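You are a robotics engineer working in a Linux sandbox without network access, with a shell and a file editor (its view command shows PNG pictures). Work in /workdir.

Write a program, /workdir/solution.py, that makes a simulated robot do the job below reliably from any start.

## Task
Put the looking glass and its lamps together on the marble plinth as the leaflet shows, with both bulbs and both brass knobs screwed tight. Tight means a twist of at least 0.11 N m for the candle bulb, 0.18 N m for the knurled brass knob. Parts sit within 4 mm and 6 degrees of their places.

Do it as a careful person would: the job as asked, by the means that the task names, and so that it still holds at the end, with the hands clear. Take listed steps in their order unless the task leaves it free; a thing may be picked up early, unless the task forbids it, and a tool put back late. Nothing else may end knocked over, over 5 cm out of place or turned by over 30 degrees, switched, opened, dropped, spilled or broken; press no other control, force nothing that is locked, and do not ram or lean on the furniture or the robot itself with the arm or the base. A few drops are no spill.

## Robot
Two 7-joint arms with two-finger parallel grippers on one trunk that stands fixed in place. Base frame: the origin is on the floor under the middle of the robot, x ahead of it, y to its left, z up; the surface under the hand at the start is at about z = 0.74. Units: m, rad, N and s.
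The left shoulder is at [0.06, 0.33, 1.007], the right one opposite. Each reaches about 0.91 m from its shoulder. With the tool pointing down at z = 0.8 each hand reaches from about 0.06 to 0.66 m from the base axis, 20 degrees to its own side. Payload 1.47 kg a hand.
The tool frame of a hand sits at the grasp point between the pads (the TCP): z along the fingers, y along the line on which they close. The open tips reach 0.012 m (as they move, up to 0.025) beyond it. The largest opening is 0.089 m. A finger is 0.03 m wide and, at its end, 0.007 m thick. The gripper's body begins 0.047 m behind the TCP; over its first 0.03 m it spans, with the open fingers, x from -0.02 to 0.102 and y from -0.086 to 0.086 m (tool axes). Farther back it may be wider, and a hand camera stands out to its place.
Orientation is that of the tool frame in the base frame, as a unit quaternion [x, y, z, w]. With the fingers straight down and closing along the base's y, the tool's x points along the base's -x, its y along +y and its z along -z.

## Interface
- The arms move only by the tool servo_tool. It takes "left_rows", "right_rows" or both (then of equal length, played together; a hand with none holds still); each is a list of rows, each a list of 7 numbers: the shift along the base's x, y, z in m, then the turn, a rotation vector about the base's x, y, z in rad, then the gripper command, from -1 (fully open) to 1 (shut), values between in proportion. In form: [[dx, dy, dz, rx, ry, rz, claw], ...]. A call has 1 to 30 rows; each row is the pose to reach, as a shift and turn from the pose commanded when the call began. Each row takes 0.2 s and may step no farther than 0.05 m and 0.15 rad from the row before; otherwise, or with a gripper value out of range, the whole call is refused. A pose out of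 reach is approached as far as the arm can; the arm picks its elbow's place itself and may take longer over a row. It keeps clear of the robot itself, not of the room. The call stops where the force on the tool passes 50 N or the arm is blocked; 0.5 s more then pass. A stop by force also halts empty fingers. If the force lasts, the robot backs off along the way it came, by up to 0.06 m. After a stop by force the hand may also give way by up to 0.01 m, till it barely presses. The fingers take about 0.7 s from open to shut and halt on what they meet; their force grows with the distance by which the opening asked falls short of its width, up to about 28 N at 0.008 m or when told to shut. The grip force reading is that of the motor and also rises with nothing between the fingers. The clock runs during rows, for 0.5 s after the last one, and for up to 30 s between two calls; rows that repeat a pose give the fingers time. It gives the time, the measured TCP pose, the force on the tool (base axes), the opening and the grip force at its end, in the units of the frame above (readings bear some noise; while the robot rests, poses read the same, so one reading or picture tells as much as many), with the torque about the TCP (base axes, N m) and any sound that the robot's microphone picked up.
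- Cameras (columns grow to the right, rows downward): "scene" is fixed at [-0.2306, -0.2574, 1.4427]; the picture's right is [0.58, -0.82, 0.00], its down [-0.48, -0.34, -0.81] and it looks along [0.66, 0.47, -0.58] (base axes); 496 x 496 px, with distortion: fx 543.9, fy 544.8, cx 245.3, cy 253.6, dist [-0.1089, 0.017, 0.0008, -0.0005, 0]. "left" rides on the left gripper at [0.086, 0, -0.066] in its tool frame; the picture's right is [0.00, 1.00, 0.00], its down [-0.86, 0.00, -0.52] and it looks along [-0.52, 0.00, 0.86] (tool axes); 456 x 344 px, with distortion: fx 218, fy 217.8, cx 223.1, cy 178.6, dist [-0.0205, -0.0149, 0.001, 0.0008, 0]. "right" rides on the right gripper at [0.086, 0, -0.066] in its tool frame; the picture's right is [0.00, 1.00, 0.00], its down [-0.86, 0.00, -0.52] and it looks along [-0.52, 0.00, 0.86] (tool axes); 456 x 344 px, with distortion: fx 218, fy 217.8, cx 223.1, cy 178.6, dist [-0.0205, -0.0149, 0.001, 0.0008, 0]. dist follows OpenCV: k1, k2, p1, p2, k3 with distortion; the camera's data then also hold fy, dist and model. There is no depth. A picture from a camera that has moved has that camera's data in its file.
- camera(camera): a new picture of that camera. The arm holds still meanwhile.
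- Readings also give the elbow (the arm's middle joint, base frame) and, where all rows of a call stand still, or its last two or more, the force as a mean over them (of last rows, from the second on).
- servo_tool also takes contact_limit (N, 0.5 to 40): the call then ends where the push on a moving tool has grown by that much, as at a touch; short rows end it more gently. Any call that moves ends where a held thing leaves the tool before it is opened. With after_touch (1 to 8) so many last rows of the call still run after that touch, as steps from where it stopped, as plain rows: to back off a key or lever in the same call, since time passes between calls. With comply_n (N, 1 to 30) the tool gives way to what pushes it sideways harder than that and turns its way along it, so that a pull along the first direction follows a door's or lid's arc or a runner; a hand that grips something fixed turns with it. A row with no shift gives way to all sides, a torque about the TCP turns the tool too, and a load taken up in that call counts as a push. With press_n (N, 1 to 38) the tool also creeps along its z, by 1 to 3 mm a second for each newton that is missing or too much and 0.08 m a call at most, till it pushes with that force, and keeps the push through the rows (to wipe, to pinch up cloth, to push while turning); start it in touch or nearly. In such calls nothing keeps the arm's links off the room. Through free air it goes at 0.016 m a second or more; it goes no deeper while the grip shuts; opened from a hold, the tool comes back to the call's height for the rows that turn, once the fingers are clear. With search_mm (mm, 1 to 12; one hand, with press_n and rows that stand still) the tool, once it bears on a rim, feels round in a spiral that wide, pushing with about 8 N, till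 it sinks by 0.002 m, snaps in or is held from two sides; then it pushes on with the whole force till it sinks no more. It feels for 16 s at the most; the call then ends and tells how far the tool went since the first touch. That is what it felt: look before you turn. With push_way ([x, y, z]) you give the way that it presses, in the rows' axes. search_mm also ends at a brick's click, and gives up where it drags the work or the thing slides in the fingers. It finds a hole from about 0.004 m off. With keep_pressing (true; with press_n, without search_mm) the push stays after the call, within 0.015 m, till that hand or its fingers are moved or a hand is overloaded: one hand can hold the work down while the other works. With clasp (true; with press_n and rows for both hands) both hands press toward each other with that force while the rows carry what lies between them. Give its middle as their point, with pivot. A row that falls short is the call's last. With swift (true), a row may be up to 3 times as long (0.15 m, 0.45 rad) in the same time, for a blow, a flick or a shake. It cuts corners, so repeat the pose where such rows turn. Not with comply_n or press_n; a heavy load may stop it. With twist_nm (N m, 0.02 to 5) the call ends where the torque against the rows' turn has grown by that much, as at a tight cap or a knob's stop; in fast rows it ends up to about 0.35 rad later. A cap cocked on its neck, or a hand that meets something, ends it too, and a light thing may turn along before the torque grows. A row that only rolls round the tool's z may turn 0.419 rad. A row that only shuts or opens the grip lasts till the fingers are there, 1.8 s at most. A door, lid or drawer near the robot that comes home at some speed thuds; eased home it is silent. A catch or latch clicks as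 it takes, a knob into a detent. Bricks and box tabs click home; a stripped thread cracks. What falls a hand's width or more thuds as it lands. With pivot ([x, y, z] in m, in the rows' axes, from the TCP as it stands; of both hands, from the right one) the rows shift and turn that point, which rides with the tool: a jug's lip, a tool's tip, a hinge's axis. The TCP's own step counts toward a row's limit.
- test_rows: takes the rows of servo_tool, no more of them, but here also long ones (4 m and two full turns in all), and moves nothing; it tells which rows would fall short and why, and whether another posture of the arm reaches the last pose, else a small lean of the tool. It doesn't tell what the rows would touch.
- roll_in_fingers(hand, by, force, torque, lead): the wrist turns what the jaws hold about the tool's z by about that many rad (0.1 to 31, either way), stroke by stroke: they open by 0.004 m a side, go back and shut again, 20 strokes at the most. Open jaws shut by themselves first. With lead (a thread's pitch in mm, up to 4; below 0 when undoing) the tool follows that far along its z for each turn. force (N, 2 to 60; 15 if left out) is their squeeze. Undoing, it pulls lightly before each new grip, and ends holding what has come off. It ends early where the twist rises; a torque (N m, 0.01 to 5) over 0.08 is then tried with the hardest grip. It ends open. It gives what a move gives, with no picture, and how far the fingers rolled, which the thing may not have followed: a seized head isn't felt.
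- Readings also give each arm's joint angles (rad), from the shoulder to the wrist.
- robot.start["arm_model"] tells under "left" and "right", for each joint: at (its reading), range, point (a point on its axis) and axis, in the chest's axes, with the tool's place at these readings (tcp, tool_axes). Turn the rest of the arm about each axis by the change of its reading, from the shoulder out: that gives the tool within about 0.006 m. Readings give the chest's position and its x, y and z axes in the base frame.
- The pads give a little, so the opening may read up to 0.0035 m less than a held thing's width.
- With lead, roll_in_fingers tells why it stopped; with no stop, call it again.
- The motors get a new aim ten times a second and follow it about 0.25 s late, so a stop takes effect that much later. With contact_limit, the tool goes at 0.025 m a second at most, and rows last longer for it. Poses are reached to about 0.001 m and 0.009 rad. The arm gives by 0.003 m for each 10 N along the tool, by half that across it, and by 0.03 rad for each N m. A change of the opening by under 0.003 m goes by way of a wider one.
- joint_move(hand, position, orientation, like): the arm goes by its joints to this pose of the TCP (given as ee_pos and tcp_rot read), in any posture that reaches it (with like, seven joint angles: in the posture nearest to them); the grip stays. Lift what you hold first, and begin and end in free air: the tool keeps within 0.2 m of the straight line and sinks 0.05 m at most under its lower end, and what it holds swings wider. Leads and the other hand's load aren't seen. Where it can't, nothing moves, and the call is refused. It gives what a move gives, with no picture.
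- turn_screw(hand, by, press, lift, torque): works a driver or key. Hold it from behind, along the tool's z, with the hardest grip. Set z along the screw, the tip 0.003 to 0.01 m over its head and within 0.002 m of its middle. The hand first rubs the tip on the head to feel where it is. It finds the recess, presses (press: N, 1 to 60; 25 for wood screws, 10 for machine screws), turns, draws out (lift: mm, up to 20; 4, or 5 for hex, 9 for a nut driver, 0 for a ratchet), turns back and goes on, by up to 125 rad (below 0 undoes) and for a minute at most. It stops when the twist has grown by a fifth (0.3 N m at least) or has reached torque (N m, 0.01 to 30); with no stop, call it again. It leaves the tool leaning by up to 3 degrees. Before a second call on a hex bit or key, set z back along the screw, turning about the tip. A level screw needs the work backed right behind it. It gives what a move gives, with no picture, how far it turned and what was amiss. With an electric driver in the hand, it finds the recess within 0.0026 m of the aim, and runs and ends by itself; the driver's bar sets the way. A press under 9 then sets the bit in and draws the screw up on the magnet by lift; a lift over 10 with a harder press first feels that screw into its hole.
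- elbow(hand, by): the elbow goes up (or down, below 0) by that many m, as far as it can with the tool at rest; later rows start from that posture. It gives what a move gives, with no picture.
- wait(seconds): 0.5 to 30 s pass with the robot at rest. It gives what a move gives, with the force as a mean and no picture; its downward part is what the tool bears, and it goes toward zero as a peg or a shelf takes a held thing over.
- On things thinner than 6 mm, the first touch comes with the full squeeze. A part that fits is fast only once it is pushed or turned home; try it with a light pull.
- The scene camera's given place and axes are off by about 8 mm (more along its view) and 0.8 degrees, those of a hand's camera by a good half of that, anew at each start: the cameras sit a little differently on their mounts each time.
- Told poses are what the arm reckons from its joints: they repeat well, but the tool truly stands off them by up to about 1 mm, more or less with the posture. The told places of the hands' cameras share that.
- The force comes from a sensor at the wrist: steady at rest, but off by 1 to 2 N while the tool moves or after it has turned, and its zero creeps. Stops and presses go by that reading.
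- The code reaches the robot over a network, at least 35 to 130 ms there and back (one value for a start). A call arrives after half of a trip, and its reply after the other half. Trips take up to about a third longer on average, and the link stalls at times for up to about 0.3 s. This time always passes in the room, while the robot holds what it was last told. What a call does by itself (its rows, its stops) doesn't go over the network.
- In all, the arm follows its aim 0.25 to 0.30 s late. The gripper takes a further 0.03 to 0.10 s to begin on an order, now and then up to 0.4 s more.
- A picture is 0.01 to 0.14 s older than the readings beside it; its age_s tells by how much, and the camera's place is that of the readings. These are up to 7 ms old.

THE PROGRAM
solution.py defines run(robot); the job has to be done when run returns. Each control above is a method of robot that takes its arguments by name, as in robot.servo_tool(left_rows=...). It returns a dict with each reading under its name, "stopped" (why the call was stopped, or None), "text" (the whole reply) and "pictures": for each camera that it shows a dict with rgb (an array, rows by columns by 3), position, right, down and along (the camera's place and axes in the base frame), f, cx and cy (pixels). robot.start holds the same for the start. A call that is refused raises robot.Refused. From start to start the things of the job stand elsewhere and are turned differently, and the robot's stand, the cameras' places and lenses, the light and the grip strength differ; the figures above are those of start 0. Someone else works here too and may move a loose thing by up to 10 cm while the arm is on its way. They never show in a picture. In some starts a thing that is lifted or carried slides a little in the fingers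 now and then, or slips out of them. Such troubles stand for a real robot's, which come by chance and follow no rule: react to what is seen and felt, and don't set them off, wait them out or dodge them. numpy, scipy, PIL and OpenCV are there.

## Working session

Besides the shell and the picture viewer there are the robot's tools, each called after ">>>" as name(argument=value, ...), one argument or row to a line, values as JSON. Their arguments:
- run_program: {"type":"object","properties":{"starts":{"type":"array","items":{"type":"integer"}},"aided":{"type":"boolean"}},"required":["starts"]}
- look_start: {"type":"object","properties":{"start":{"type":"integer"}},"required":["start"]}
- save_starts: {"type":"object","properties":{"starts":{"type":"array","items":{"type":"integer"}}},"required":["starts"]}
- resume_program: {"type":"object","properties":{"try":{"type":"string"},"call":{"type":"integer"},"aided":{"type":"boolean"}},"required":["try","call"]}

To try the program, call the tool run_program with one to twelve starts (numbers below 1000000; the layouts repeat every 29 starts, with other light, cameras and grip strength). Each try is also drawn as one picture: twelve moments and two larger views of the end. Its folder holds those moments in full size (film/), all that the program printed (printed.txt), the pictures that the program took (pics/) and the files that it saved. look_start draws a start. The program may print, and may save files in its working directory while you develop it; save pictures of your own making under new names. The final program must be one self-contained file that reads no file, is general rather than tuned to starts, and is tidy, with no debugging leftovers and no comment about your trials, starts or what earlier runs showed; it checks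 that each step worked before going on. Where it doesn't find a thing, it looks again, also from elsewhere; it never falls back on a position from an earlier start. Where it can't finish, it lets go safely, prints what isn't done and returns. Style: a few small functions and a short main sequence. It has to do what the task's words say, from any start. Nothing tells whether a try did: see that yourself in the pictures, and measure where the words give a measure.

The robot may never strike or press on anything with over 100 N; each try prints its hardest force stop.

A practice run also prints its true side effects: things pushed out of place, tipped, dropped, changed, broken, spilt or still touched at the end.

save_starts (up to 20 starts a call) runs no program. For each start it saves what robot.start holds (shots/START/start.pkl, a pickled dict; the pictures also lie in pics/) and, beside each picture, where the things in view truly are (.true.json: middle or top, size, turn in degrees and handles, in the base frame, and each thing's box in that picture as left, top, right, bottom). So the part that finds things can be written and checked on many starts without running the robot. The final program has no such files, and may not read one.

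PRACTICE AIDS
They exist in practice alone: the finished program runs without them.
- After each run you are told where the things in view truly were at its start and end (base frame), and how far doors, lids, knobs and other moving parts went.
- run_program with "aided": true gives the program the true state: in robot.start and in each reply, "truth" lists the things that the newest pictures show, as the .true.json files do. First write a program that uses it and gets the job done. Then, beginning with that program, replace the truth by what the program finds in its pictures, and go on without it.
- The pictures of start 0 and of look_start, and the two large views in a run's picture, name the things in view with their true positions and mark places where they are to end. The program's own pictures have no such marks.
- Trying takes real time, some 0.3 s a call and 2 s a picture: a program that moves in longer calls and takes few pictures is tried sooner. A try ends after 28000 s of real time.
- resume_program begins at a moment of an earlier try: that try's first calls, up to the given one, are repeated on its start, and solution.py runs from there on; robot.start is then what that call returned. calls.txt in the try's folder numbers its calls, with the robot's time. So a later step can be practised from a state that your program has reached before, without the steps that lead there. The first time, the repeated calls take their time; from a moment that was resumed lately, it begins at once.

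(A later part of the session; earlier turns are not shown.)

View /workdir/v/a.jpg

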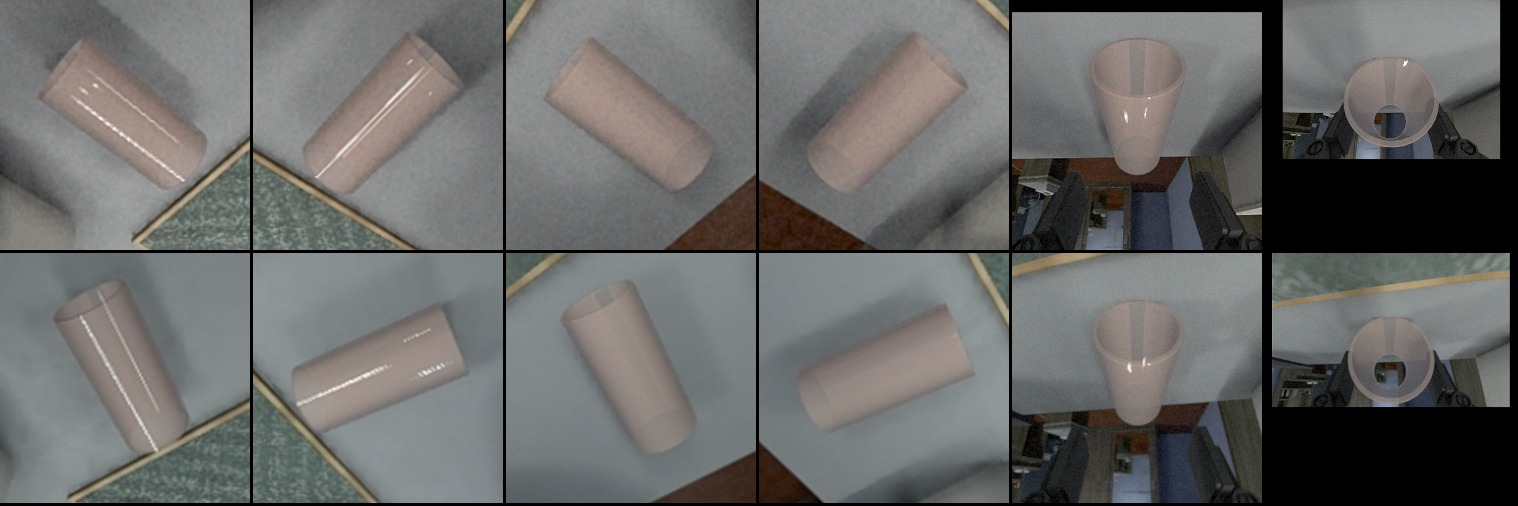

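```bash
cd /workdir && cat dev/build.sh && cat src/d_arm.py
```

```text
cd /workdir; cat src/*.py > solution.py; [ "$1" = final ] || cat dev/hooks.py >> solution.py; [ -n "$2" ] && cat $2 >> solution.py; python -m py_compile solution.py; wc -l solution.py


# ---------------------------------------------------------------- arms

FULL_OPENING, TRAVEL_HEIGHT, WRIST = 0.0889, 1.05, np.array([0, 0, -0.25])
HOUSING = np.array([[75, 0, 0], [69, 30, 18], [63, 60, 36], [0, 120, 78]]) / 1000    # left of, along and over the elbow


class Arm:
    """An arm with its gripper and camera. `aim` is the pose last commanded, `load` the part held (tool frame)."""

    def __init__(self, robot, side):
        self.robot, self.side, self.reply = robot, side, robot.start
        model, chest = robot.start["arm_model"][side], np.array(robot.start["chest axes"])
        self.zero, self.limits = np.array(model["at"]), np.array(model["range"]) + [0.06, -0.06]
        self.axes, self.pivots = model["axis"] @ chest, model["point"] @ chest + robot.start["chest position"]
        self.axes /= norm(self.axes, axis=1)[:, None]
        self.shoulder, self.outward = self.pivots[0], np.sign(self.pivots[0, 1])
        self.home = self.aim = self.pose
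        self.lane = -0.22, 0.55             # how far toward its own side the wrist may go, near the trunk
        self.corner = 0.08, 0.44, 1.35      # of the clothes rail on the left wall
        self.mount = shift(0.0863, 0, -0.066) @ turn(y=-31.13) @ turn(z=90)
        self.claw, self.load, self.white = -1.0, None, None

    @property
    def pose(self):
        rotation = Rotation.from_quat(self.reply[self.side + "_tcp_rot"])
        return twist([*self.reply[self.side + "_ee_pos"], *rotation.as_rotvec()])

    @property
    def opening(self):
        return self.reply[self.side + "_gripper_width"]

    @property
    def joints(self):
        return np.array(self.reply[self.side + "_joint angles"])

    def forward(self, joints):
        """The tool's pose and the joints' axes and pivots at these angles."""
        link, axes, pivots = shift(), [], []
        for axis, pivot, angle in zip(self.axes, self.pivots, joints - self.zero):
            axes.append(link[:3, :3] @ axis)
            pivots.append(apply(link, pivot))
            link = link @ twist([*pivot, *axis * angle]) @ shift(*-pivot)
        return link @ self.home, np.array(axes), np.array(pivots)

    def inverse(self, pose, joints):
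        """Joint angles for a pose, from a guess whose third angle is kept; None if the arm would be fully stretched."""
        for _ in range(30):
            tool, axes, pivots = self.forward(joints)
            miss = gap(tool, pose) * [1, 1, 1, 0.3, 0.3, 0.3]
            if norm(miss) < 3e-4:
                span = norm(pivots[3] - pivots[0]) + norm(pivots[5] - pivots[3])
                return joints if 0.17 < norm(pivots[5] - pivots[0]) < span - 0.008 and abs(joints[6]) < 2.95 else None
            rates = np.c_[np.cross(axes, tool[:3, 3] - pivots), 0.3 * axes]
            rates[2] = 0
            step = rates @ np.linalg.solve(rates.T @ rates + 1e-4 * np.eye(6), miss)
            joints = joints + step / max(1, abs(step[:6]).max() / 0.4)
            joints = np.r_[np.clip(joints[:6], *self.limits[:6].T), (joints[6] + np.pi) % (2 * np.pi) - np.pi]

    def elbow_room(self, joints):
        """How far the forearm's housing, which bulges to the elbow's left, is from the corner that it keeps out of."""
        _, axes, pivots = self.forward(joints)
        housing = pivots[3] + HOUSING @ [axes[3], -axes[4], np.cross(axes[3], axes[4])]
        return norm(np.clip(housing - self.corner, [0, -1, -1], [1, 0, 1]), axis=1).min() - 0.065

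    def posture(self, pose):
        """Joint angles for a pose, or None. The elbow is up, and swung inward where that gives it more room."""
        wrist = apply(pose, WRIST) - self.shoulder
        guess = np.array([-self.outward * np.radians(heading(wrist)), 0, 0, 1.9, 0, 1.2, 0])
        guess[6] = self.outward * gap(self.forward(guess)[0], pose)[5]
        joints = self.inverse(pose, guess) if norm(wrist) < 0.73 else None
        for _ in range(3):
            if joints is None or self.elbow_room(joints) > 0.08:
                return joints
            swung = self.inverse(pose, joints + np.sign(joints[1]) * np.array([0.3, 0, -0.3, 0, 0, 0, 0]))
            if swung is None or swung[1] * joints[1] < 0 or self.elbow_room(swung) < self.elbow_room(joints):
                break
            joints = swung
        return joints if self.elbow_room(joints) > 0.03 else None

    def call(self, control, **arguments):
        """Runs a control and gives why it stopped, if it did."""
        try:
            self.reply = getattr(self.robot, control)(**arguments)
        except self.robot.Refused as refusal:
            raise Trouble(f"{control} was refused: {refusal}") from None
        if self.load and self.opening < self.load.kind.width / 2:
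            lost, self.load, self.aim = self.load, None, self.pose
            raise Trouble(f"the {lost.kind.name} slipped out of the fingers")
        return self.reply["stopped"]

    def glide(self, *poses, step=0.025, touch=None):
        """Moves straight through poses; with `touch`, only until the push grows by that many N. Tells if it did."""
        way, limit = [self.aim], {"contact_limit": touch} if touch else {}
        for pose in poses:
            start, whole = way[-1], gap(way[-1], pose)
            count = int(np.ceil(max(norm(whole[:3]), norm(whole[3:]) / 4) / step - 1e-3))
            way += [moved(start, whole * (i + 1) / count) for i in range(count)]
        for first in range(0, len(way) - 1, 30):
            rows = [[*gap(self.aim, pose).tolist(), self.claw] for pose in way[first + 1:first + 31]]
            stopped = self.call("servo_tool", **{self.side + "_rows": rows}, **limit)
            if not stopped:
                self.aim = way[first + len(rows)]
            elif "row's line" in stopped:
                start, end = way[first + int(re.search(r"row (\d+)", stopped)[1]) - 1:][:2]
                row = gap(start, end)
                along = gap(start, self.pose)[:3] @ row[:3] / (row[:3] @ row[:3] + 1e-12)
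                self.aim = moved(start, np.r_[row[:3] * along, row[3:] * np.clip(along, 0, 1)])
                return True
            else:
                self.aim = self.pose
                if "blocked" in stopped and not touch:
                    self.glide(way[first], touch=10)
                raise Trouble(stopped)
        return False

    def jump(self, pose):
        """Goes to a pose by the joints."""
        joints, orientation = self.posture(pose), Rotation.from_matrix(pose[:3, :3]).as_quat()
        if joints is None:
            raise Trouble("a pose is out of reach")
        stopped = self.call("joint_move", hand=self.side, position=pose[:3, 3].tolist(),
                            orientation=orientation.tolist(), like=joints.tolist())
        self.aim = self.pose if stopped else pose
        if stopped:
            raise Trouble(stopped)

    def route(self, joints, poses, count):
        """Joint angles on the way from these through poses, so many to each; none if a pose is out of reach."""
        stops = [joints, *map(self.posture, poses)]
        if any(stop is None for stop in stops):
            return []
        return list(np.vstack(np.linspace(stops[:-1], stops[1:], count + 1)[1:]))

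    def risk(self, poses, height):
        """Grows as the elbow lacks room, or the tool sinks under a height, if the arm jumps through these poses."""
        return max((max(0, 0.03 - self.elbow_room(q), (height - 0.02 - self.forward(q)[0][2, 3]) / 3)
                    for q in self.route(self.joints, poses, 8)), default=np.inf)

    def within_reach(self, pose, most):
        """This pose, drawn toward the middle of the arm's range as need be; unchanged if `most` is too little."""
        out = (apply(pose, WRIST) - self.shoulder) * [1, 1, 0]
        direction = np.sign(0.45 - norm(out)) * out / norm(out)
        drawn = (shift(*direction * pull) @ pose for pull in np.arange(0, most, 0.015))
        return next((p for p in drawn if self.posture(p) is not None), pose)

    def climb(self, pose, height):
        """Poses from this one up to a height."""
        way = [pose]
        while way[-1][2, 3] < height - 0.001:
            way.append(self.within_reach(shift(z=min(0.05, height - way[-1][2, 3])) @ way[-1], 0.05))
        return way

    def in_lane(self, pose):
        """Whether the wrist is clear of the trunk, the other arm and the wall."""
        ahead, aside, _ = apply(pose, WRIST) * [1, self.outward, 1]
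        inner, outer = self.lane[0], self.lane[1] + np.clip(ahead - 0.42, 0, 0.08)
        return ahead > 0.19 and inner < aside < outer and pose[1, 3] * self.outward > inner - 0.05

    def can_descend(self, pose):
        """Whether the arm can come straight down to a pose and back off again in one posture."""
        joints = self.posture(pose)
        above, behind = self.climb(shift(z=0.06) @ pose, 1.11), self.climb(pose @ shift(z=-0.04), TRAVEL_HEIGHT)
        way = self.route(joints, above + behind[::-1], 2)
        return bool(way) and all(self.elbow_room(q) > 0.03 and abs(q[5]) > 0.12 and abs(q[6]) < 2.7 for q in way)

    def reaches(self, pose, obstacles):
        """Whether the hand can work at a pose, with the forearm clear of obstacles."""
        joints = self.posture(pose) if self.in_lane(pose) else None
        if joints is None:
            return False
        forearm = np.linspace(*self.forward(joints)[2][[5, 3]], 9)
        return forearm[0, 2] > TABLE + 0.09 and obstacles.query(forearm)[0].min() > 0.075 and self.can_descend(pose)

    def detours(self, pose, height):
        """Yields lists of stops on the way to a pose, the most direct first."""
        yield [pose]
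        halfway = self.climb(self.forward((self.joints + self.posture(pose)) / 2)[0], height)[-1]
        asides = [shift(x, y) for y in (0, -0.1, -0.2, -0.3) for x in (0, 0.07, -0.07, 0.14)]
        yield from ([aside @ halfway, pose] for aside in asides)
        yield from ([aside @ self.aim, aside @ pose, pose] for aside in asides)

    def travel(self, pose, height=TRAVEL_HEIGHT):
        """Goes up to a height, across by a way that leaves the elbow room, and down to a pose."""
        self.glide(*self.climb(self.aim, height))
        *way, top = self.climb(pose, height)
        best, least = [], max(0.018, 0.032 - self.elbow_room(self.joints))
        for stops in self.detours(top, height) if self.posture(top) is not None else []:
            if least and (risk := self.risk(stops, height)) < least:
                best, least = stops, risk
        if not best:
            raise Trouble("a pose is out of reach")
        for stop in best:
            self.jump(stop)
        self.glide(*way[::-1])

    def hop(self, pose):
        """Goes to a pose without rising if the hand stays near it all the way; else travels there."""
        strays = [norm(gap(pose, self.forward(q)[0])[:3]) for q in self.route(self.joints, [pose], 8)]
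        direct = self.risk([pose], pose[2, 3]) == 0 and max(strays) < 0.1
        (self.jump if direct else self.travel)(pose)

    def unfold(self):
        """Reaches straight ahead, which draws the elbow forward, and takes up the usual posture."""
        (x, y, z), unwind = self.aim[:3, 3], -self.outward * self.joints[6] / 3
        ahead = moved(self.aim, [0.62 - x, np.clip(y, -0.3, 0.3) - y, 1.07 - z, 0, 0, unwind])
        self.glide(self.within_reach(ahead, 0.1))
        self.jump(self.aim)

    def park(self):
        rest = shift(0.62, 0.48 * self.outward, 1.07) @ DOWN
        if norm(gap(self.aim, rest)) > 0.01:
            self.travel(rest)

    def grip(self, opening):
        before, self.claw = self.claw, max(1 - 2 * opening / FULL_OPENING, -1.0)
        if self.claw != before:
            self.call("servo_tool", **{self.side + "_rows": [[0.0] * 6 + [self.claw]]})

    def look(self):
        self.call("wait", seconds=0.5)
        return View(self, self.robot.camera(camera=self.side)["pictures"][self.side])

    def bring(self, *poses, **how):
        """Glides so that the part held goes through these poses."""
        return self.glide(*[pose @ inv(self.load.pose) for pose in poses], **how)

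    def let_go(self):
        kind, self.load = self.load.kind, None
        self.grip(kind.width + 0.005)
        self.grip(kind.gape)
```

```bash
cd /workdir && cat src/e_bench.py
```

```text
# ---------------------------------------------------------------- the bench

# Where the hands look from, as (x, y, tilt); the first view of each sets its camera's white.
OUTLOOKS = {
    "left": [(0.42, 0.1, 15), (0.55, 0.14, 33), (0.55, 0.32, 33), (0.55, 0.5, 33), (0.44, 0.47, 15), (0.42, 0.3, 15)],
    "right": [(0.42, 0.03, 15), (0.42, -0.15, 15), (0.42, -0.33, 15), (0.6, -0.32, 25), (0.6, -0.16, 25), (0.6, 0, 25)],
}
TABLE_CORNERS = (0.15, -0.5), (0.9, 0.7)


class Bench:
    """What is known of the table: the parts still loose, those fitted, the felt, and other things as `clutter`."""

    def __init__(self, robot):
        self.arms = self.fitter, self.helper = Arm(robot, "left"), Arm(robot, "right")
        self.wanted = [BULB, BULB, SHADE, SHADE, POST, POST, PANE, RAIL, KNOB, KNOB]
        self.loose, self.fitted, self.steps, self.shunned, self.faults = [], [], [], [], []
        self.arm = self.plinth = self.felt = None
        self.clutter, self.surveys = np.empty((0, 3)), 0

    @property
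    def parts(self):
        return self.fitted + self.loose

    def use(self, arm):
        """Parks the other arm."""
        self.arms[arm is self.fitter].park()
        self.arm = arm
        return arm

    def views_of_table(self, arm):
        """Views from the outlooks, which shift a little from one survey to the next."""
        self.use(arm).grip(FULL_OPENING)
        aside, views = 0.03 * np.sin(2 * self.surveys), []
        for x, y, tilt in OUTLOOKS[arm.side]:
            with suppress(Trouble):
                arm.travel(shift(x + aside, y + aside, 1.06) @ turn(z=500 * aside) @ turn(y=-tilt) @ DOWN)
                views.append(arm.look())
        return views

    def clear_height(self, place, out):
        """How low the hand may move within a distance of a place."""
        things = [(part.cloud, 0.2) for part in self.parts] + [(self.clutter, 0.12)]
        near = np.vstack([points[norm(points[:, :2] - place, axis=1) < out + radius] for points, radius in things])
        return np.clip(near[:, 2].max(initial=0) + 0.035, 0.9, TRAVEL_HEIGHT)

    def views_around(self, arm, place, height=TRAVEL_HEIGHT, out=0.0):
        """Views of a place from four sides: from a height where the arm gets down to it, else from high up."""
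        yaws = heading(place - arm.shoulder[:2]) + np.array([-135, -45, 45, 135])
        views = []
        for yaw in yaws[::-1] if arm.joints[6] > 0 else yaws:
            x, y = place + out * turn(z=yaw)[:2, 0]
            over = shift(max(x, 0.23), np.clip(y * arm.outward, *arm.lane) * arm.outward) @ turn(z=yaw) @ DOWN
            low, high = (arm.within_reach(shift(z=z) @ over, 0.3) for z in (height, TRAVEL_HEIGHT))
            pose = low if self.clear_height(low[:2, 3], 0) <= height and arm.can_descend(low) else high
            with suppress(Trouble):
                (arm.hop if views else self.use(arm).travel)(pose)
                arm.grip(FULL_OPENING)
                views.append(arm.look())
        return views

    def close_views(self, arm, place, out):
        return self.views_around(arm, place, self.clear_height(place, out), out)

    def find_plinth(self):
        """Finds the plinth by its two brass discs, and gives the views that show it."""
        for self.surveys in range(3):
            views, mount = self.views_of_table(self.fitter), self.fitter.mount
            for place, yaw in itertools.islice(blobs(*votes(views, self.steps, *TABLE_CORNERS), SOCKETS), 2):
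                around = self.views_around(self.fitter, place)
                guess = shift(*place, MARBLE) @ turn(z=(yaw + 90) % 180 - 90)
                self.plinth = calibrate(views + around, fit(around, PLINTH, guess, SLIDE, (16, 12, 12, 10)))
                if likeness(around, PLINTH, self.plinth) > 0.55:
                    return views + around
                self.fitter.mount = mount
        raise Trouble("the plinth was not found")

    def explore(self):
        """Finds the plinth and the parts, and calibrates both cameras on the plinth."""
        for arm in self.arms:
            arm.unfold()
        left = self.find_plinth()
        aside, *ends = apply(self.plinth, np.array([[-0.03, -0.12, 0], [0, -0.1, 0], [0, 0.1, 0]]))[:, :2]
        right = self.views_of_table(self.helper) + self.views_around(self.helper, aside)
        calibrate(right, self.plinth)
        self.fitted = [Part(PLINTH, self.plinth)]
        self.steps = [(faces_of(apply(self.plinth, box(38, 163, 9000))), MARBLE - FELT)]
        self.fitter.lane = self.fitter.lane[0], self.plinth[1, 3] + 0.39
        self.fitter.corner = self.plinth[:3, 3] + [-0.53, 0.32, 0.574]
        self.survey(left + right)
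        close = [view for end in ends for view in self.close_views(self.fitter, end, 0)]
        self.plinth = calibrate(left + close, self.plinth)

    def survey(self, views=None):
        """Looks over the whole table."""
        self.surveys += 1
        views = views or self.views_of_table(self.helper) + self.views_of_table(self.fitter)
        grid, seen = votes(views, self.steps, *TABLE_CORNERS)
        if self.felt is None:
            self.felt = find_felt(grid, seen)
            self.steps.append((self.felt, FELT - TABLE))
            filled = np.cumprod(share(seen, WHITE | CREAM | PINK | TAN | BRASS | WOOD) > 0.9, axis=2)
            filled = ndimage.binary_opening(filled, np.ones((3, 3, 1)))[::2, ::2]
            self.clutter = grid[::2, ::2][filled & ~ndimage.binary_erosion(filled, border_value=1)]
        self.notice(views, grid, seen, self.loose)

    def scan(self, place):
        """Looks closely around a place."""
        arm = min(self.arms, key=lambda a: norm(place - a.shoulder[:2]) - 0.1 * (a is self.fitter))
        views = self.close_views(arm, place, 0.05)
        if len(views) > 1:
            expected = [part for part in self.loose if norm(part.place - place) < 0.12]
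            self.notice(views, *votes(views, self.steps, place - 0.22, place + 0.22), expected, place)
        return views

    def lacks(self, kind):
        return sum(part.kind is kind for part in self.loose) < self.wanted.count(kind)

    def notice(self, views, grid, seen, expected, place=None):
        """Replaces the parts expected by those that the views show, near a place if one is given."""
        self.loose, kinds = [part for part in self.loose if part not in expected], dict.fromkeys(self.wanted)
        for sought, guesses in (kinds, expected), (filter(self.lacks, kinds), []):
            found = find_parts(views, self.steps, grid, seen, sought, guesses, self.parts)
            found = self.loose + [p for p in found if place is None or norm(p.place - place) < 0.16]
            found.sort(key=lambda p: -p.score)
            self.loose = [p for kind in kinds for p in [p for p in found if p.kind is kind][:self.wanted.count(kind)]]
        known = np.vstack([part.cloud for part in self.parts if part.kind is not PANE])
        self.clutter = self.clutter[KDTree(known[:, :2]).query(self.clutter[:, :2])[0] > 0.02]

    def locate(self, kind, near):
        """A loose part of this kind, near a place if possible, with fresh views of it."""
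        nooks = self.plinth[:2, 3] + np.mgrid[-0.17:0.2:0.28, -0.55:0.5:0.2].reshape(2, -1).T
        for search in [self.survey] * 2 + [partial(self.scan, nook) for nook in nooks] + [self.survey]:
            if self.lacks(kind):
                search()
            for part in sorted((p for p in self.loose if p.kind is kind), key=lambda p: norm(p.place - near))[:1]:
                views = self.scan(part.place)
                for found in self.loose:
                    if found.kind is kind and norm(found.place - part.place) < 0.025:
                        return found, views
        raise Trouble(f"no {kind.name} was found")

    def free_spots(self, footprints, kind):
        """Places on the felt, each with a cost, where the left hand has room to take such a part from above."""
        places = np.mgrid[0.25:0.8:0.01, -0.2:0.7:0.01, FELT:1].reshape(3, -1).T
        from_plinth = norm(np.maximum(abs(apply(inv(self.plinth), places)) - [0, 0.15, 1], 0), axis=1)
        reach = norm((places - self.fitter.shoulder)[:, :2], axis=1)
        in_reach = (0.34 - kind.hold / 3 < reach) & (reach < 0.66)
        places = places[(distance(self.felt, places) < -0.042) & (from_plinth > 0.135) & in_reach]
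        room = footprints.query(places[:, :2])[0]
        while room.max(initial=0) > 0.04:
            spot = places[room.argmax()]
            yield 3 * np.exp((0.04 - room.max()) / 0.02), spot
            room[norm(places - spot, axis=1) < 0.045] = 0

    def carry(self, arm, pose):
        """Takes the part held over everything else to a pose."""
        hang = norm(arm.load.cloud, axis=1).max() if arm.load.kind is not RAIL else 0
        top = max(part.cloud[:, 2].max() for part in self.parts)
        arm.travel(pose @ inv(arm.load.pose), max(TRAVEL_HEIGHT, top + 0.03 + hang))


# ---------------------------------------------------------------- planning

SLACK = 0.006       # the least by which the fingers open wider than a part
# How far off its middle a part may be taken, if it is long or if it is narrower than the fingers.
OFF_CENTRE = {POST: (0, -0.03, 0.03, -0.06, 0.06), RAIL: (0, -0.03, 0.03, -0.06, 0.06), KNOB: (0, -0.007, 0.007)}


@dataclass
class Move:
    """A part goes from a pose to a target, which if final is its place, while the tool goes from grasp to release."""
    cost: float             # but for the crowding at the release
    pose: np.ndarray
    target: np.ndarray
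    final: bool
    grasp: np.ndarray
    release: np.ndarray


class Room:
    """The room that is left by some parts, the clutter and the arms' pedestals."""

    def __init__(self, bench, parts):
        pedestals = [arm.shoulder + lathe(*[(z, 75) for z in range(-260, 100, 25)]) for arm in bench.arms]
        self.solids, self.clutter = np.vstack(pedestals + [part.cloud for part in parts]), bench.clutter
        self.obstacles = KDTree(np.r_[self.solids, self.clutter])
        self.footprints = KDTree(self.obstacles.data[:, :2])
        self.fitter, self.shunned, self.reached = bench.fitter, bench.shunned, {}

    def reaches(self, tool, arm):
        key = arm.side, (tool.round(5) + 0).tobytes()
        if key not in self.reached:
            self.reached[key] = arm.reaches(tool, self.obstacles)
        return self.reached[key]

    def has_place(self, kind, pose):
        return self.footprints.query(apply(pose, kind.cloud[::9])[:, :2])[0].min() > 0.02

    def is_handy(self, kind, pose):
        """Whether the left hand could take a part from straight above, if it stood about where this pose has it."""
        places = apply(pose, kind.middle)[:2] + box(12, 12, 0)[::2, :2]
        return all(self.reaches(shift(*place, FELT + kind.hold) @ DOWN, self.fitter) for place in places)

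    def crowding(self, tool, opening):
        """A cost that grows as a hand at this pose comes near the solids, the clutter or a pose tried before."""
        def clearance(points):
            local = apply(inv(tool), points)
            near = (abs(local - [0.02, 0, -0.13]) < [0.14, 0.14, 0.21]).all(1)
            return hand(opening).distance(local[near]).min(initial=0.06)
        tried = sum(np.exp(-norm((tool - pose) * [3, 3, 3, 30]) ** 2) for pose in self.shunned)
        return 10 * np.exp(-clearance(self.solids) / 0.006) + 3 * np.exp(-clearance(self.clutter) / 0.02) + 3 * tried


def tool_at(steps, kind, pads):
    """The tool's pose for the middle of its pads, raised where the fingers would touch the floor."""
    tool = pads @ DOWN @ shift(z=-0.012)
    lowest = apply(tool, hand(kind.width).points)[:, 2].min()
    return shift(z=max(0, floor_under(steps, pads[:3, 3]) + 0.002 - lowest)) @ tool


def top_grasps(steps, kind, pose, rise):
    yaws, offsets = range(0, 360, 90 if kind is POST else kind.symmetry), OFF_CENTRE.get(kind, [0])
    for yaw, tilt, along in itertools.product(yaws, (0, -12, 12, -25, 25), [0] if kind is POST else offsets):
        turned = (shift(*pose[:3, 3]) if kind in ROUND else pose) @ turn(z=yaw)
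        tool = tool_at(steps, kind, turned @ shift(along, 0, kind.hold - 0.012 + rise) @ turn(y=tilt))
        yield abs(tilt) / 25 + 15 * abs(along) + rise, pose if kind is POST else turned, tool


def side_grasps(steps, kind, pose):
    yaws, slope = (range(0, 360, 30), 180) if lean(pose) > 160 else ([heading(pose[:, 2])], lean(pose))
    lengthwise = turn(y=slope if slope < 180 else 90)[:3, 2]
    for yaw, tilt, side, along in itertools.product(yaws, range(-30, 31, 15), (0, 180), OFF_CENTRE.get(kind, [0])):
        waist = shift(*apply(pose, np.array([0, 0, kind.waist]))) @ turn(z=yaw)
        tool = tool_at(steps, kind, waist @ shift(*lengthwise * along) @ turn(y=tilt) @ turn(z=side))
        yield 0.1 + 15 * abs(along), waist @ turn(y=slope) @ shift(z=-kind.waist), tool


def grasps(steps, part):
    """Yields ways to take a part, as (cost, its pose, the tool's pose). Only those of no cost do for fitting it."""
    kind = part.kind
    upturned = part.pose @ shift(z=2 * kind.middle[2]) @ DOWN
    for pose in [part.pose, upturned] if kind in (SHADE, RAIL) else [part.pose]:
        if lean(pose) < (40 if kind is RAIL else 12):
            yield from top_grasps(steps, kind, pose, 0.008 if part.hemmed else 0)
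        elif kind.waist:
            yield from side_grasps(steps, kind, pose)


def set_downs(kind, pose, offset, spots):
    """Yields (cost, pose) for setting a part down: upright, or nearer to it where the hand cannot lean so far."""
    body = np.vstack(hand(kind.gape).pieces[2:])
    for tilt in [] if kind is PANE else [0] if lean(pose) < 40 else [0, 72, 92, 180] if kind is KNOB else [0, 90]:
        rest = shift(z=-apply(turn(y=tilt), kind.points)[:, 2].min()) @ turn(y=tilt)
        rest = shift(*-apply(rest, kind.middle)[:2]) @ rest
        if apply(rest @ offset, body)[:, 2].min() > 0.008:
            slant = lean(rest @ offset @ DOWN)
            for way, (cost, spot) in itertools.product([turn(z=yaw) @ rest for yaw in range(0, 360, 15)], spots):
                yield cost + tilt / 18 + (slant / 60) ** 2, shift(*spot) @ way


def options(bench, room, part, goal):
    """Yields moves for a part: to the goal, if there is one, and to free spots."""
    kind, spots = part.kind, list(bench.free_spots(room.footprints, part.kind))
    for effort, pose, grasp in grasps(bench.steps, part):
        offset, pick = inv(pose) @ grasp, effort + room.crowding(grasp, kind.width + SLACK)
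        for cost, target in set_downs(kind, pose, offset, spots):
            tool = target @ offset
            yield Move(pick + 4 + cost + 8 * max(0, 0.3 - apply(tool, WRIST)[0]), pose, target, False, grasp, tool)
        for yaw in range(0, 360, kind.symmetry) if effort == 0 and goal is not None else []:
            tool = goal @ turn(z=yaw) @ offset
            yield Move(pick - 0.1 * tool[0, 0], pose, goal @ turn(z=yaw), True, grasp, tool)


def plan(bench, room, part, goal):
    """The least cramped move, to the goal or else to a free spot, with the arm that can make it."""
    kind, best, limit = part.kind, None, 40
    for way in sorted(options(bench, room, part, goal), key=lambda option: option.cost):
        for arm in bench.arms[:1] if way.final else bench.arms:
            if way.cost < limit - 0.2 and room.reaches(way.grasp, arm):
                free = way.final or room.has_place(kind, way.target)
                total = way.cost + room.crowding(way.release, kind.gape) if free else limit
                if total < limit and (way.final or room.is_handy(kind, way.target)) and room.reaches(way.release, arm):
                    best, limit = (arm, way), total
    if best is None:
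        raise Trouble(f"there is no way to take the {kind.name}")
    return best


def pick_cost(bench, room, part):
    """How hard it is to get at a part in such a way that it can be set down."""
    ways = [(effort + room.crowding(tool, part.kind.gape), tool) for effort, pose, tool in grasps(bench.steps, part)
            if any(set_downs(part.kind, pose, inv(pose) @ tool, [(0, ())]))]
    ways.sort(key=lambda way: way[0])
    return next((cost for cost, tool in ways if any(room.reaches(tool, arm) for arm in bench.arms)), 99)
```

```bash
cd /workdir && cat src/f_task.py
```

```text
# ---------------------------------------------------------------- handling

def approach(bench, room, arm, part, way, views):
    """Lowers the open hand round a part, looking on the way. Gives the part's pose, or None if the plan won't do."""
    kind, pose, grasp = part.kind, way.pose, way.grasp
    bench.use(arm).glide(*arm.climb(arm.aim, TRAVEL_HEIGHT))
    arm.grip(kind.gape if room.crowding(grasp, kind.gape) < 6 else kind.width + SLACK)
    arm.travel(shift(z=0.06) @ grasp)
    for last in (False, True):
        views.append(arm.look())
        part.pose = best_part(views, bench.steps, kind, part.place, heading(part.pose[:, 0]), [part.pose]).pose
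        if likeness(views[-1:], kind, part.pose) < 0.2:
            raise Trouble(f"the {kind.name} is not where it was seen")
        face_groove(views, part)
        changes = [(max(norm(gap(grasp, tool) * [25, 25, 25, 1, 1, 1]), norm(gap(pose, seen))), seen, tool)
                   for _, seen, tool in grasps(bench.steps, part)]
        change, pose, grasp = min(changes, key=lambda c: c[0], default=(1, None, None))
        if change > 0.3:
            return None
        if not last:
            arm.glide(shift(z=0.055) @ grasp)
        if arm.glide(grasp, step=0.005, touch=6) and norm(gap(arm.pose, grasp)[:3]) > 0.004:
            if part.hemmed:
                raise Trouble(f"the hand met something on its way to the {kind.name}")
            part.hemmed = True
            return None
    return pose


def lift_off(bench, room, arm, part):
    """Lifts the part held a little and, where there is room, takes it in from the table's edge."""
    ways = [shift(x, 0, 0.02 + x / 3) for x in np.arange(0, max(bench.plinth[0, 3] - 0.13 - part.place[0], 0.01), 0.02)]
    free = itertools.takewhile(lambda way: room.has_place(part.kind, way @ part.pose)
                               and room.crowding(way @ arm.aim, part.kind.width) < 2, ways[1:])
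    arm.glide(*[way @ arm.aim for way in (ways[0], *free)])


def take(bench, part, views, goal):
    """Takes a part; gives the arm, where the part is to go, and whether that is the goal."""
    room = Room(bench, [other for other in bench.parts if other is not part])
    face_groove(views, part)
    for _ in range(3):
        arm, way = plan(bench, room, part, goal)
        bench.shunned.append(way.grasp)
        pose = approach(bench, room, arm, part, way, views)
        if pose is not None:
            held, gape = inv(arm.pose) @ pose, arm.opening
            arm.grip(0)
            if abs(arm.opening - part.kind.width) > 0.004:
                arm.grip(gape)
                raise Trouble(f"the fingers missed the {part.kind.name}")
            arm.load, part.pose = Part(part.kind, held), pose
            bench.loose.remove(part)
            bench.shunned[-1] = way.release
            lift_off(bench, room, arm, part)
            return arm, way.target, way.final
    raise Trouble(f"it is not clear how to take the {part.kind.name}")


def lower(arm, pose, start, end=-0.004, touch=3):
    """Lowers the part held to a height over a pose, then slowly to another, till it bears; gives its height."""
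    if not arm.bring(shift(z=start) @ pose, step=0.004, touch=touch + 2):
        arm.bring(shift(z=end) @ pose, step=0.001 if start - end < 0.045 else 0.0025, touch=touch)
    return (arm.pose @ arm.load.pose)[2, 3] - pose[2, 3]


def set_down(bench, arm, pose):
    bench.carry(arm, shift(z=0.04) @ pose)
    lower(arm, pose, 0.008, -0.01, touch=2.5)
    bench.loose.append(Part(arm.load.kind, arm.pose @ arm.load.pose))
    arm.let_go()
    arm.glide(arm.aim @ shift(z=-0.04), step=0.01)


def unload(arm):
    """Lowers whatever the hand still holds till it bears, and lets it go."""
    if arm.load:
        arm.glide(shift(z=TABLE - arm.aim[2, 3]) @ arm.aim, step=0.003, touch=4)
        arm.let_go()


def put_back(bench, pose):
    """Sets the part held, if any, down where it was taken or, failing that, right below the hand."""
    if bench.arm.load:
        with suppress(Trouble):
            set_down(bench, bench.arm, pose)
    with suppress(Trouble):
        unload(bench.arm)


# ---------------------------------------------------------------- fitting

# For each kind, the heights over its place at which it enters and under which it is in, and how often to feel for it.
ENTRY = {BULB: (0.022, 0.011, 17), SHADE: (0.020, 0.003, 17), POST: (0.030, 0.004, 3),
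         PANE: (0.160, 0.030, 17), RAIL: (0.032, 0.012, 17), KNOB: (0.016, 0.0085, 17)}
NUDGES = [shift()] + [turn(z=a) @ shift(r) @ turn(z=-a) for r, angles in (
    (0.0016, (0, 180, 60, 240, 120, 300)), (0.0032, range(0, 360, 36))) for a in angles]
# Thread pitch in mm, the turn from start to seat in rad, and the twist that counts as tight in N m.
THREADS = {BULB: (2.8, 18.5, 0.11), KNOB: (1.0, 41, 0.18)}


def tip_in(arm, goal):
    """Brings a post's foot into its mortise by one corner first, then straightens it; gives the height reached."""
    def leaning(along, height, angle):
        return goal @ turn(z=45) @ shift(along, 0, MARBLE - goal[2, 3] + height) @ turn(y=angle) @ turn(z=-45)
    arm.bring(leaning(-0.003, (arm.aim @ arm.load.pose)[2, 3] - MARBLE, 8), step=0.008)
    lower(arm, leaning(-0.003, 0, 8), 0.008, touch=2)
    height = (arm.aim @ arm.load.pose)[2, 3] - MARBLE
    arm.bring(leaning(0.004, height, 8), step=0.001)
    arm.bring(*[leaning(0.004, height - 0.003 * k / 8, 8 - k) for k in range(1, 9)])
    arm.bring(leaning(0, height - 0.003, 0))
    return lower(arm, goal, MARBLE - goal[2, 3] + height - 0.003, touch=6)


def insert(bench, arm, goal):
    """Lowers the part held into its place, feeling round for it where it bears too high."""
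    kind = arm.load.kind
    start, seated, tries = ENTRY[kind]
    bench.carry(arm, shift(z=max(start, 0.07) + 0.025) @ goal)
    for nudge in NUDGES[:tries]:
        height = tip_in(arm, goal @ nudge) if kind is POST else lower(arm, goal @ nudge, start)
        if height < seated:
            return
        arm.bring(shift(z=height + (0.03 if kind is POST else 0.007)) @ goal @ nudge, step=0.004)
        start = height + 0.005
    raise Trouble(f"the {kind.name} does not go into its place")


def number_after(words, text):
    found = re.search(words + r" (-?\d+\.?\d*)", text)
    return float(found[1]) if found else 0


def screw_in(arm):
    """Turns the part held until it is tight and lets it go; tells whether it got tight at the end of its thread."""
    kind, arm.load, turned = arm.load.kind, None, 0
    pitch, angle, tight = THREADS[kind]
    asked = 2 * tight
    for _ in range(6):
        stopped = arm.call("roll_in_fingers", hand=arm.side, by=28, force=15, torque=asked, lead=pitch) or ""
        arm.aim, arm.claw = arm.pose, 1 - 2 * arm.opening / FULL_OPENING
        turned += number_after("fingers rolled:", arm.reply["text"])
        torque = asked if "torque asked for" in stopped else number_after("at about", stopped)
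        if torque > 1.2 * tight or turned > 2 * angle:
            break
    arm.grip(kind.gape)
    return torque > tight and turned > 0.7 * angle


def shows(views, kind, goal):
    """Whether the views show a part in its place."""
    pose = fit(views, kind, goal, [0, 1])
    return likeness(views, kind, pose) > 0.15 and norm(gap(goal, pose)) < 0.01


def confirm(bench, arm, kind, goal):
    """Lifts the open hand off a part and looks whether that is in its place; in doubt, from all sides."""
    views = [arm.look()]
    arm.glide(shift(z=0.05) @ arm.aim, step=0.01)
    if not shows(views + [arm.look()], kind, goal) and not shows(bench.close_views(arm, goal[:2, 3], 0.05), kind, goal):
        raise Trouble(f"the {kind.name} is not in its place")


def fit_part(bench, arm, goal):
    """Puts the part held in its place for good."""
    kind = arm.load.kind
    insert(bench, arm, goal)
    tight = screw_in(arm) if kind in THREADS else arm.let_go()
    confirm(bench, arm, kind, goal)
    if kind in THREADS and not tight:
        bench.faults.append(f"a {kind.name} did not get tight")
    bench.fitted.append(Part(kind, goal))
    bench.wanted.remove(kind)


def move(bench, kind, goal, near):
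    """Fits a part of this kind at the goal; with no goal, sets the one near a place down on a free spot."""
    bench.shunned = []
    for attempt in range(14):
        part, views = bench.locate(kind, near)
        try:
            arm, target, final = take(bench, part, views, goal)
            (fit_part if final else set_down)(bench, arm, target)
            if final or goal is None:
                return
            near = target[:2, 3]
        except Trouble as trouble:
            print(f"Trying again: {trouble}.")
            put_back(bench, part.pose)
            if bench.arm.load:
                raise
            if bench.lacks(kind):
                bench.scan(bench.arm.pose[:2, 3])
            elif attempt % 3 == 2:
                bench.survey()
    raise Trouble(f"the {kind.name} could not be fitted")


def clear_the_way(bench, coming):
    """Moves off those parts that the hand could hardly get at once the coming one is fitted."""
    bare, built = Room(bench, bench.fitted[:1]), Room(bench, bench.fitted + [coming])
    for part in [p for p in bench.loose if p.kind not in (coming.kind, PANE)]:
        if pick_cost(bench, built, part) > pick_cost(bench, bare, part) + 1.5:
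            with suppress(Trouble):
                move(bench, part.kind, None, part.place)


def square_frame(bench):
    """Squeezes the rail at its place, since tightening a knob twists the frame."""
    arm, rail = bench.fitter, next(part for part in bench.fitted if part.kind is RAIL)
    grasp = rail.pose @ shift(z=RAIL.hold) @ DOWN
    arm.travel(shift(z=0.04) @ grasp)
    arm.glide(grasp, step=0.004, touch=5)
    for opening in 0, RAIL.width + SLACK, RAIL.gape:
        arm.grip(opening)
    confirm(bench, arm, RAIL, rail.pose)


# Each part in the leaflet's order, with its place along the plinth and the height of its foot over the marble.
STEPS = [(BULB, -0.134, 0.013), (BULB, 0.134, 0.013), (SHADE, -0.134, 0.003), (SHADE, 0.134, 0.003),
         (POST, -0.074, -0.022), (POST, 0.074, -0.022), (PANE, 0, 0), (RAIL, 0, 0.152),
         (KNOB, -0.074, 0.168), (KNOB, 0.074, 0.168)]


def assemble(bench):
    bench.explore()
    for kind, along, height in STEPS:
        goal = bench.plinth @ shift(0, along, height) @ turn(z=90 - 90 * np.sign(along))
        clear_the_way(bench, Part(kind, goal))
        move(bench, kind, goal, goal[:2, 3])
        if kind is KNOB:
            square_frame(bench)


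def withdraw(bench):
    """Lets go of what is still held and takes both hands clear."""
    for arm, step in itertools.product(bench.arms, (unload, Arm.park)):
        with suppress(Trouble):
            step(arm)


def run(robot):
    bench = Bench(robot)
    try:
        assemble(bench)
    except Exception as error:
        bench.faults += [str(error)] + [f"a {kind.name} is not fitted" for kind in bench.wanted]
    withdraw(bench)
    print(f"Not done: {'; '.join(bench.faults)}." if bench.faults else "The looking glass is put together.")
```

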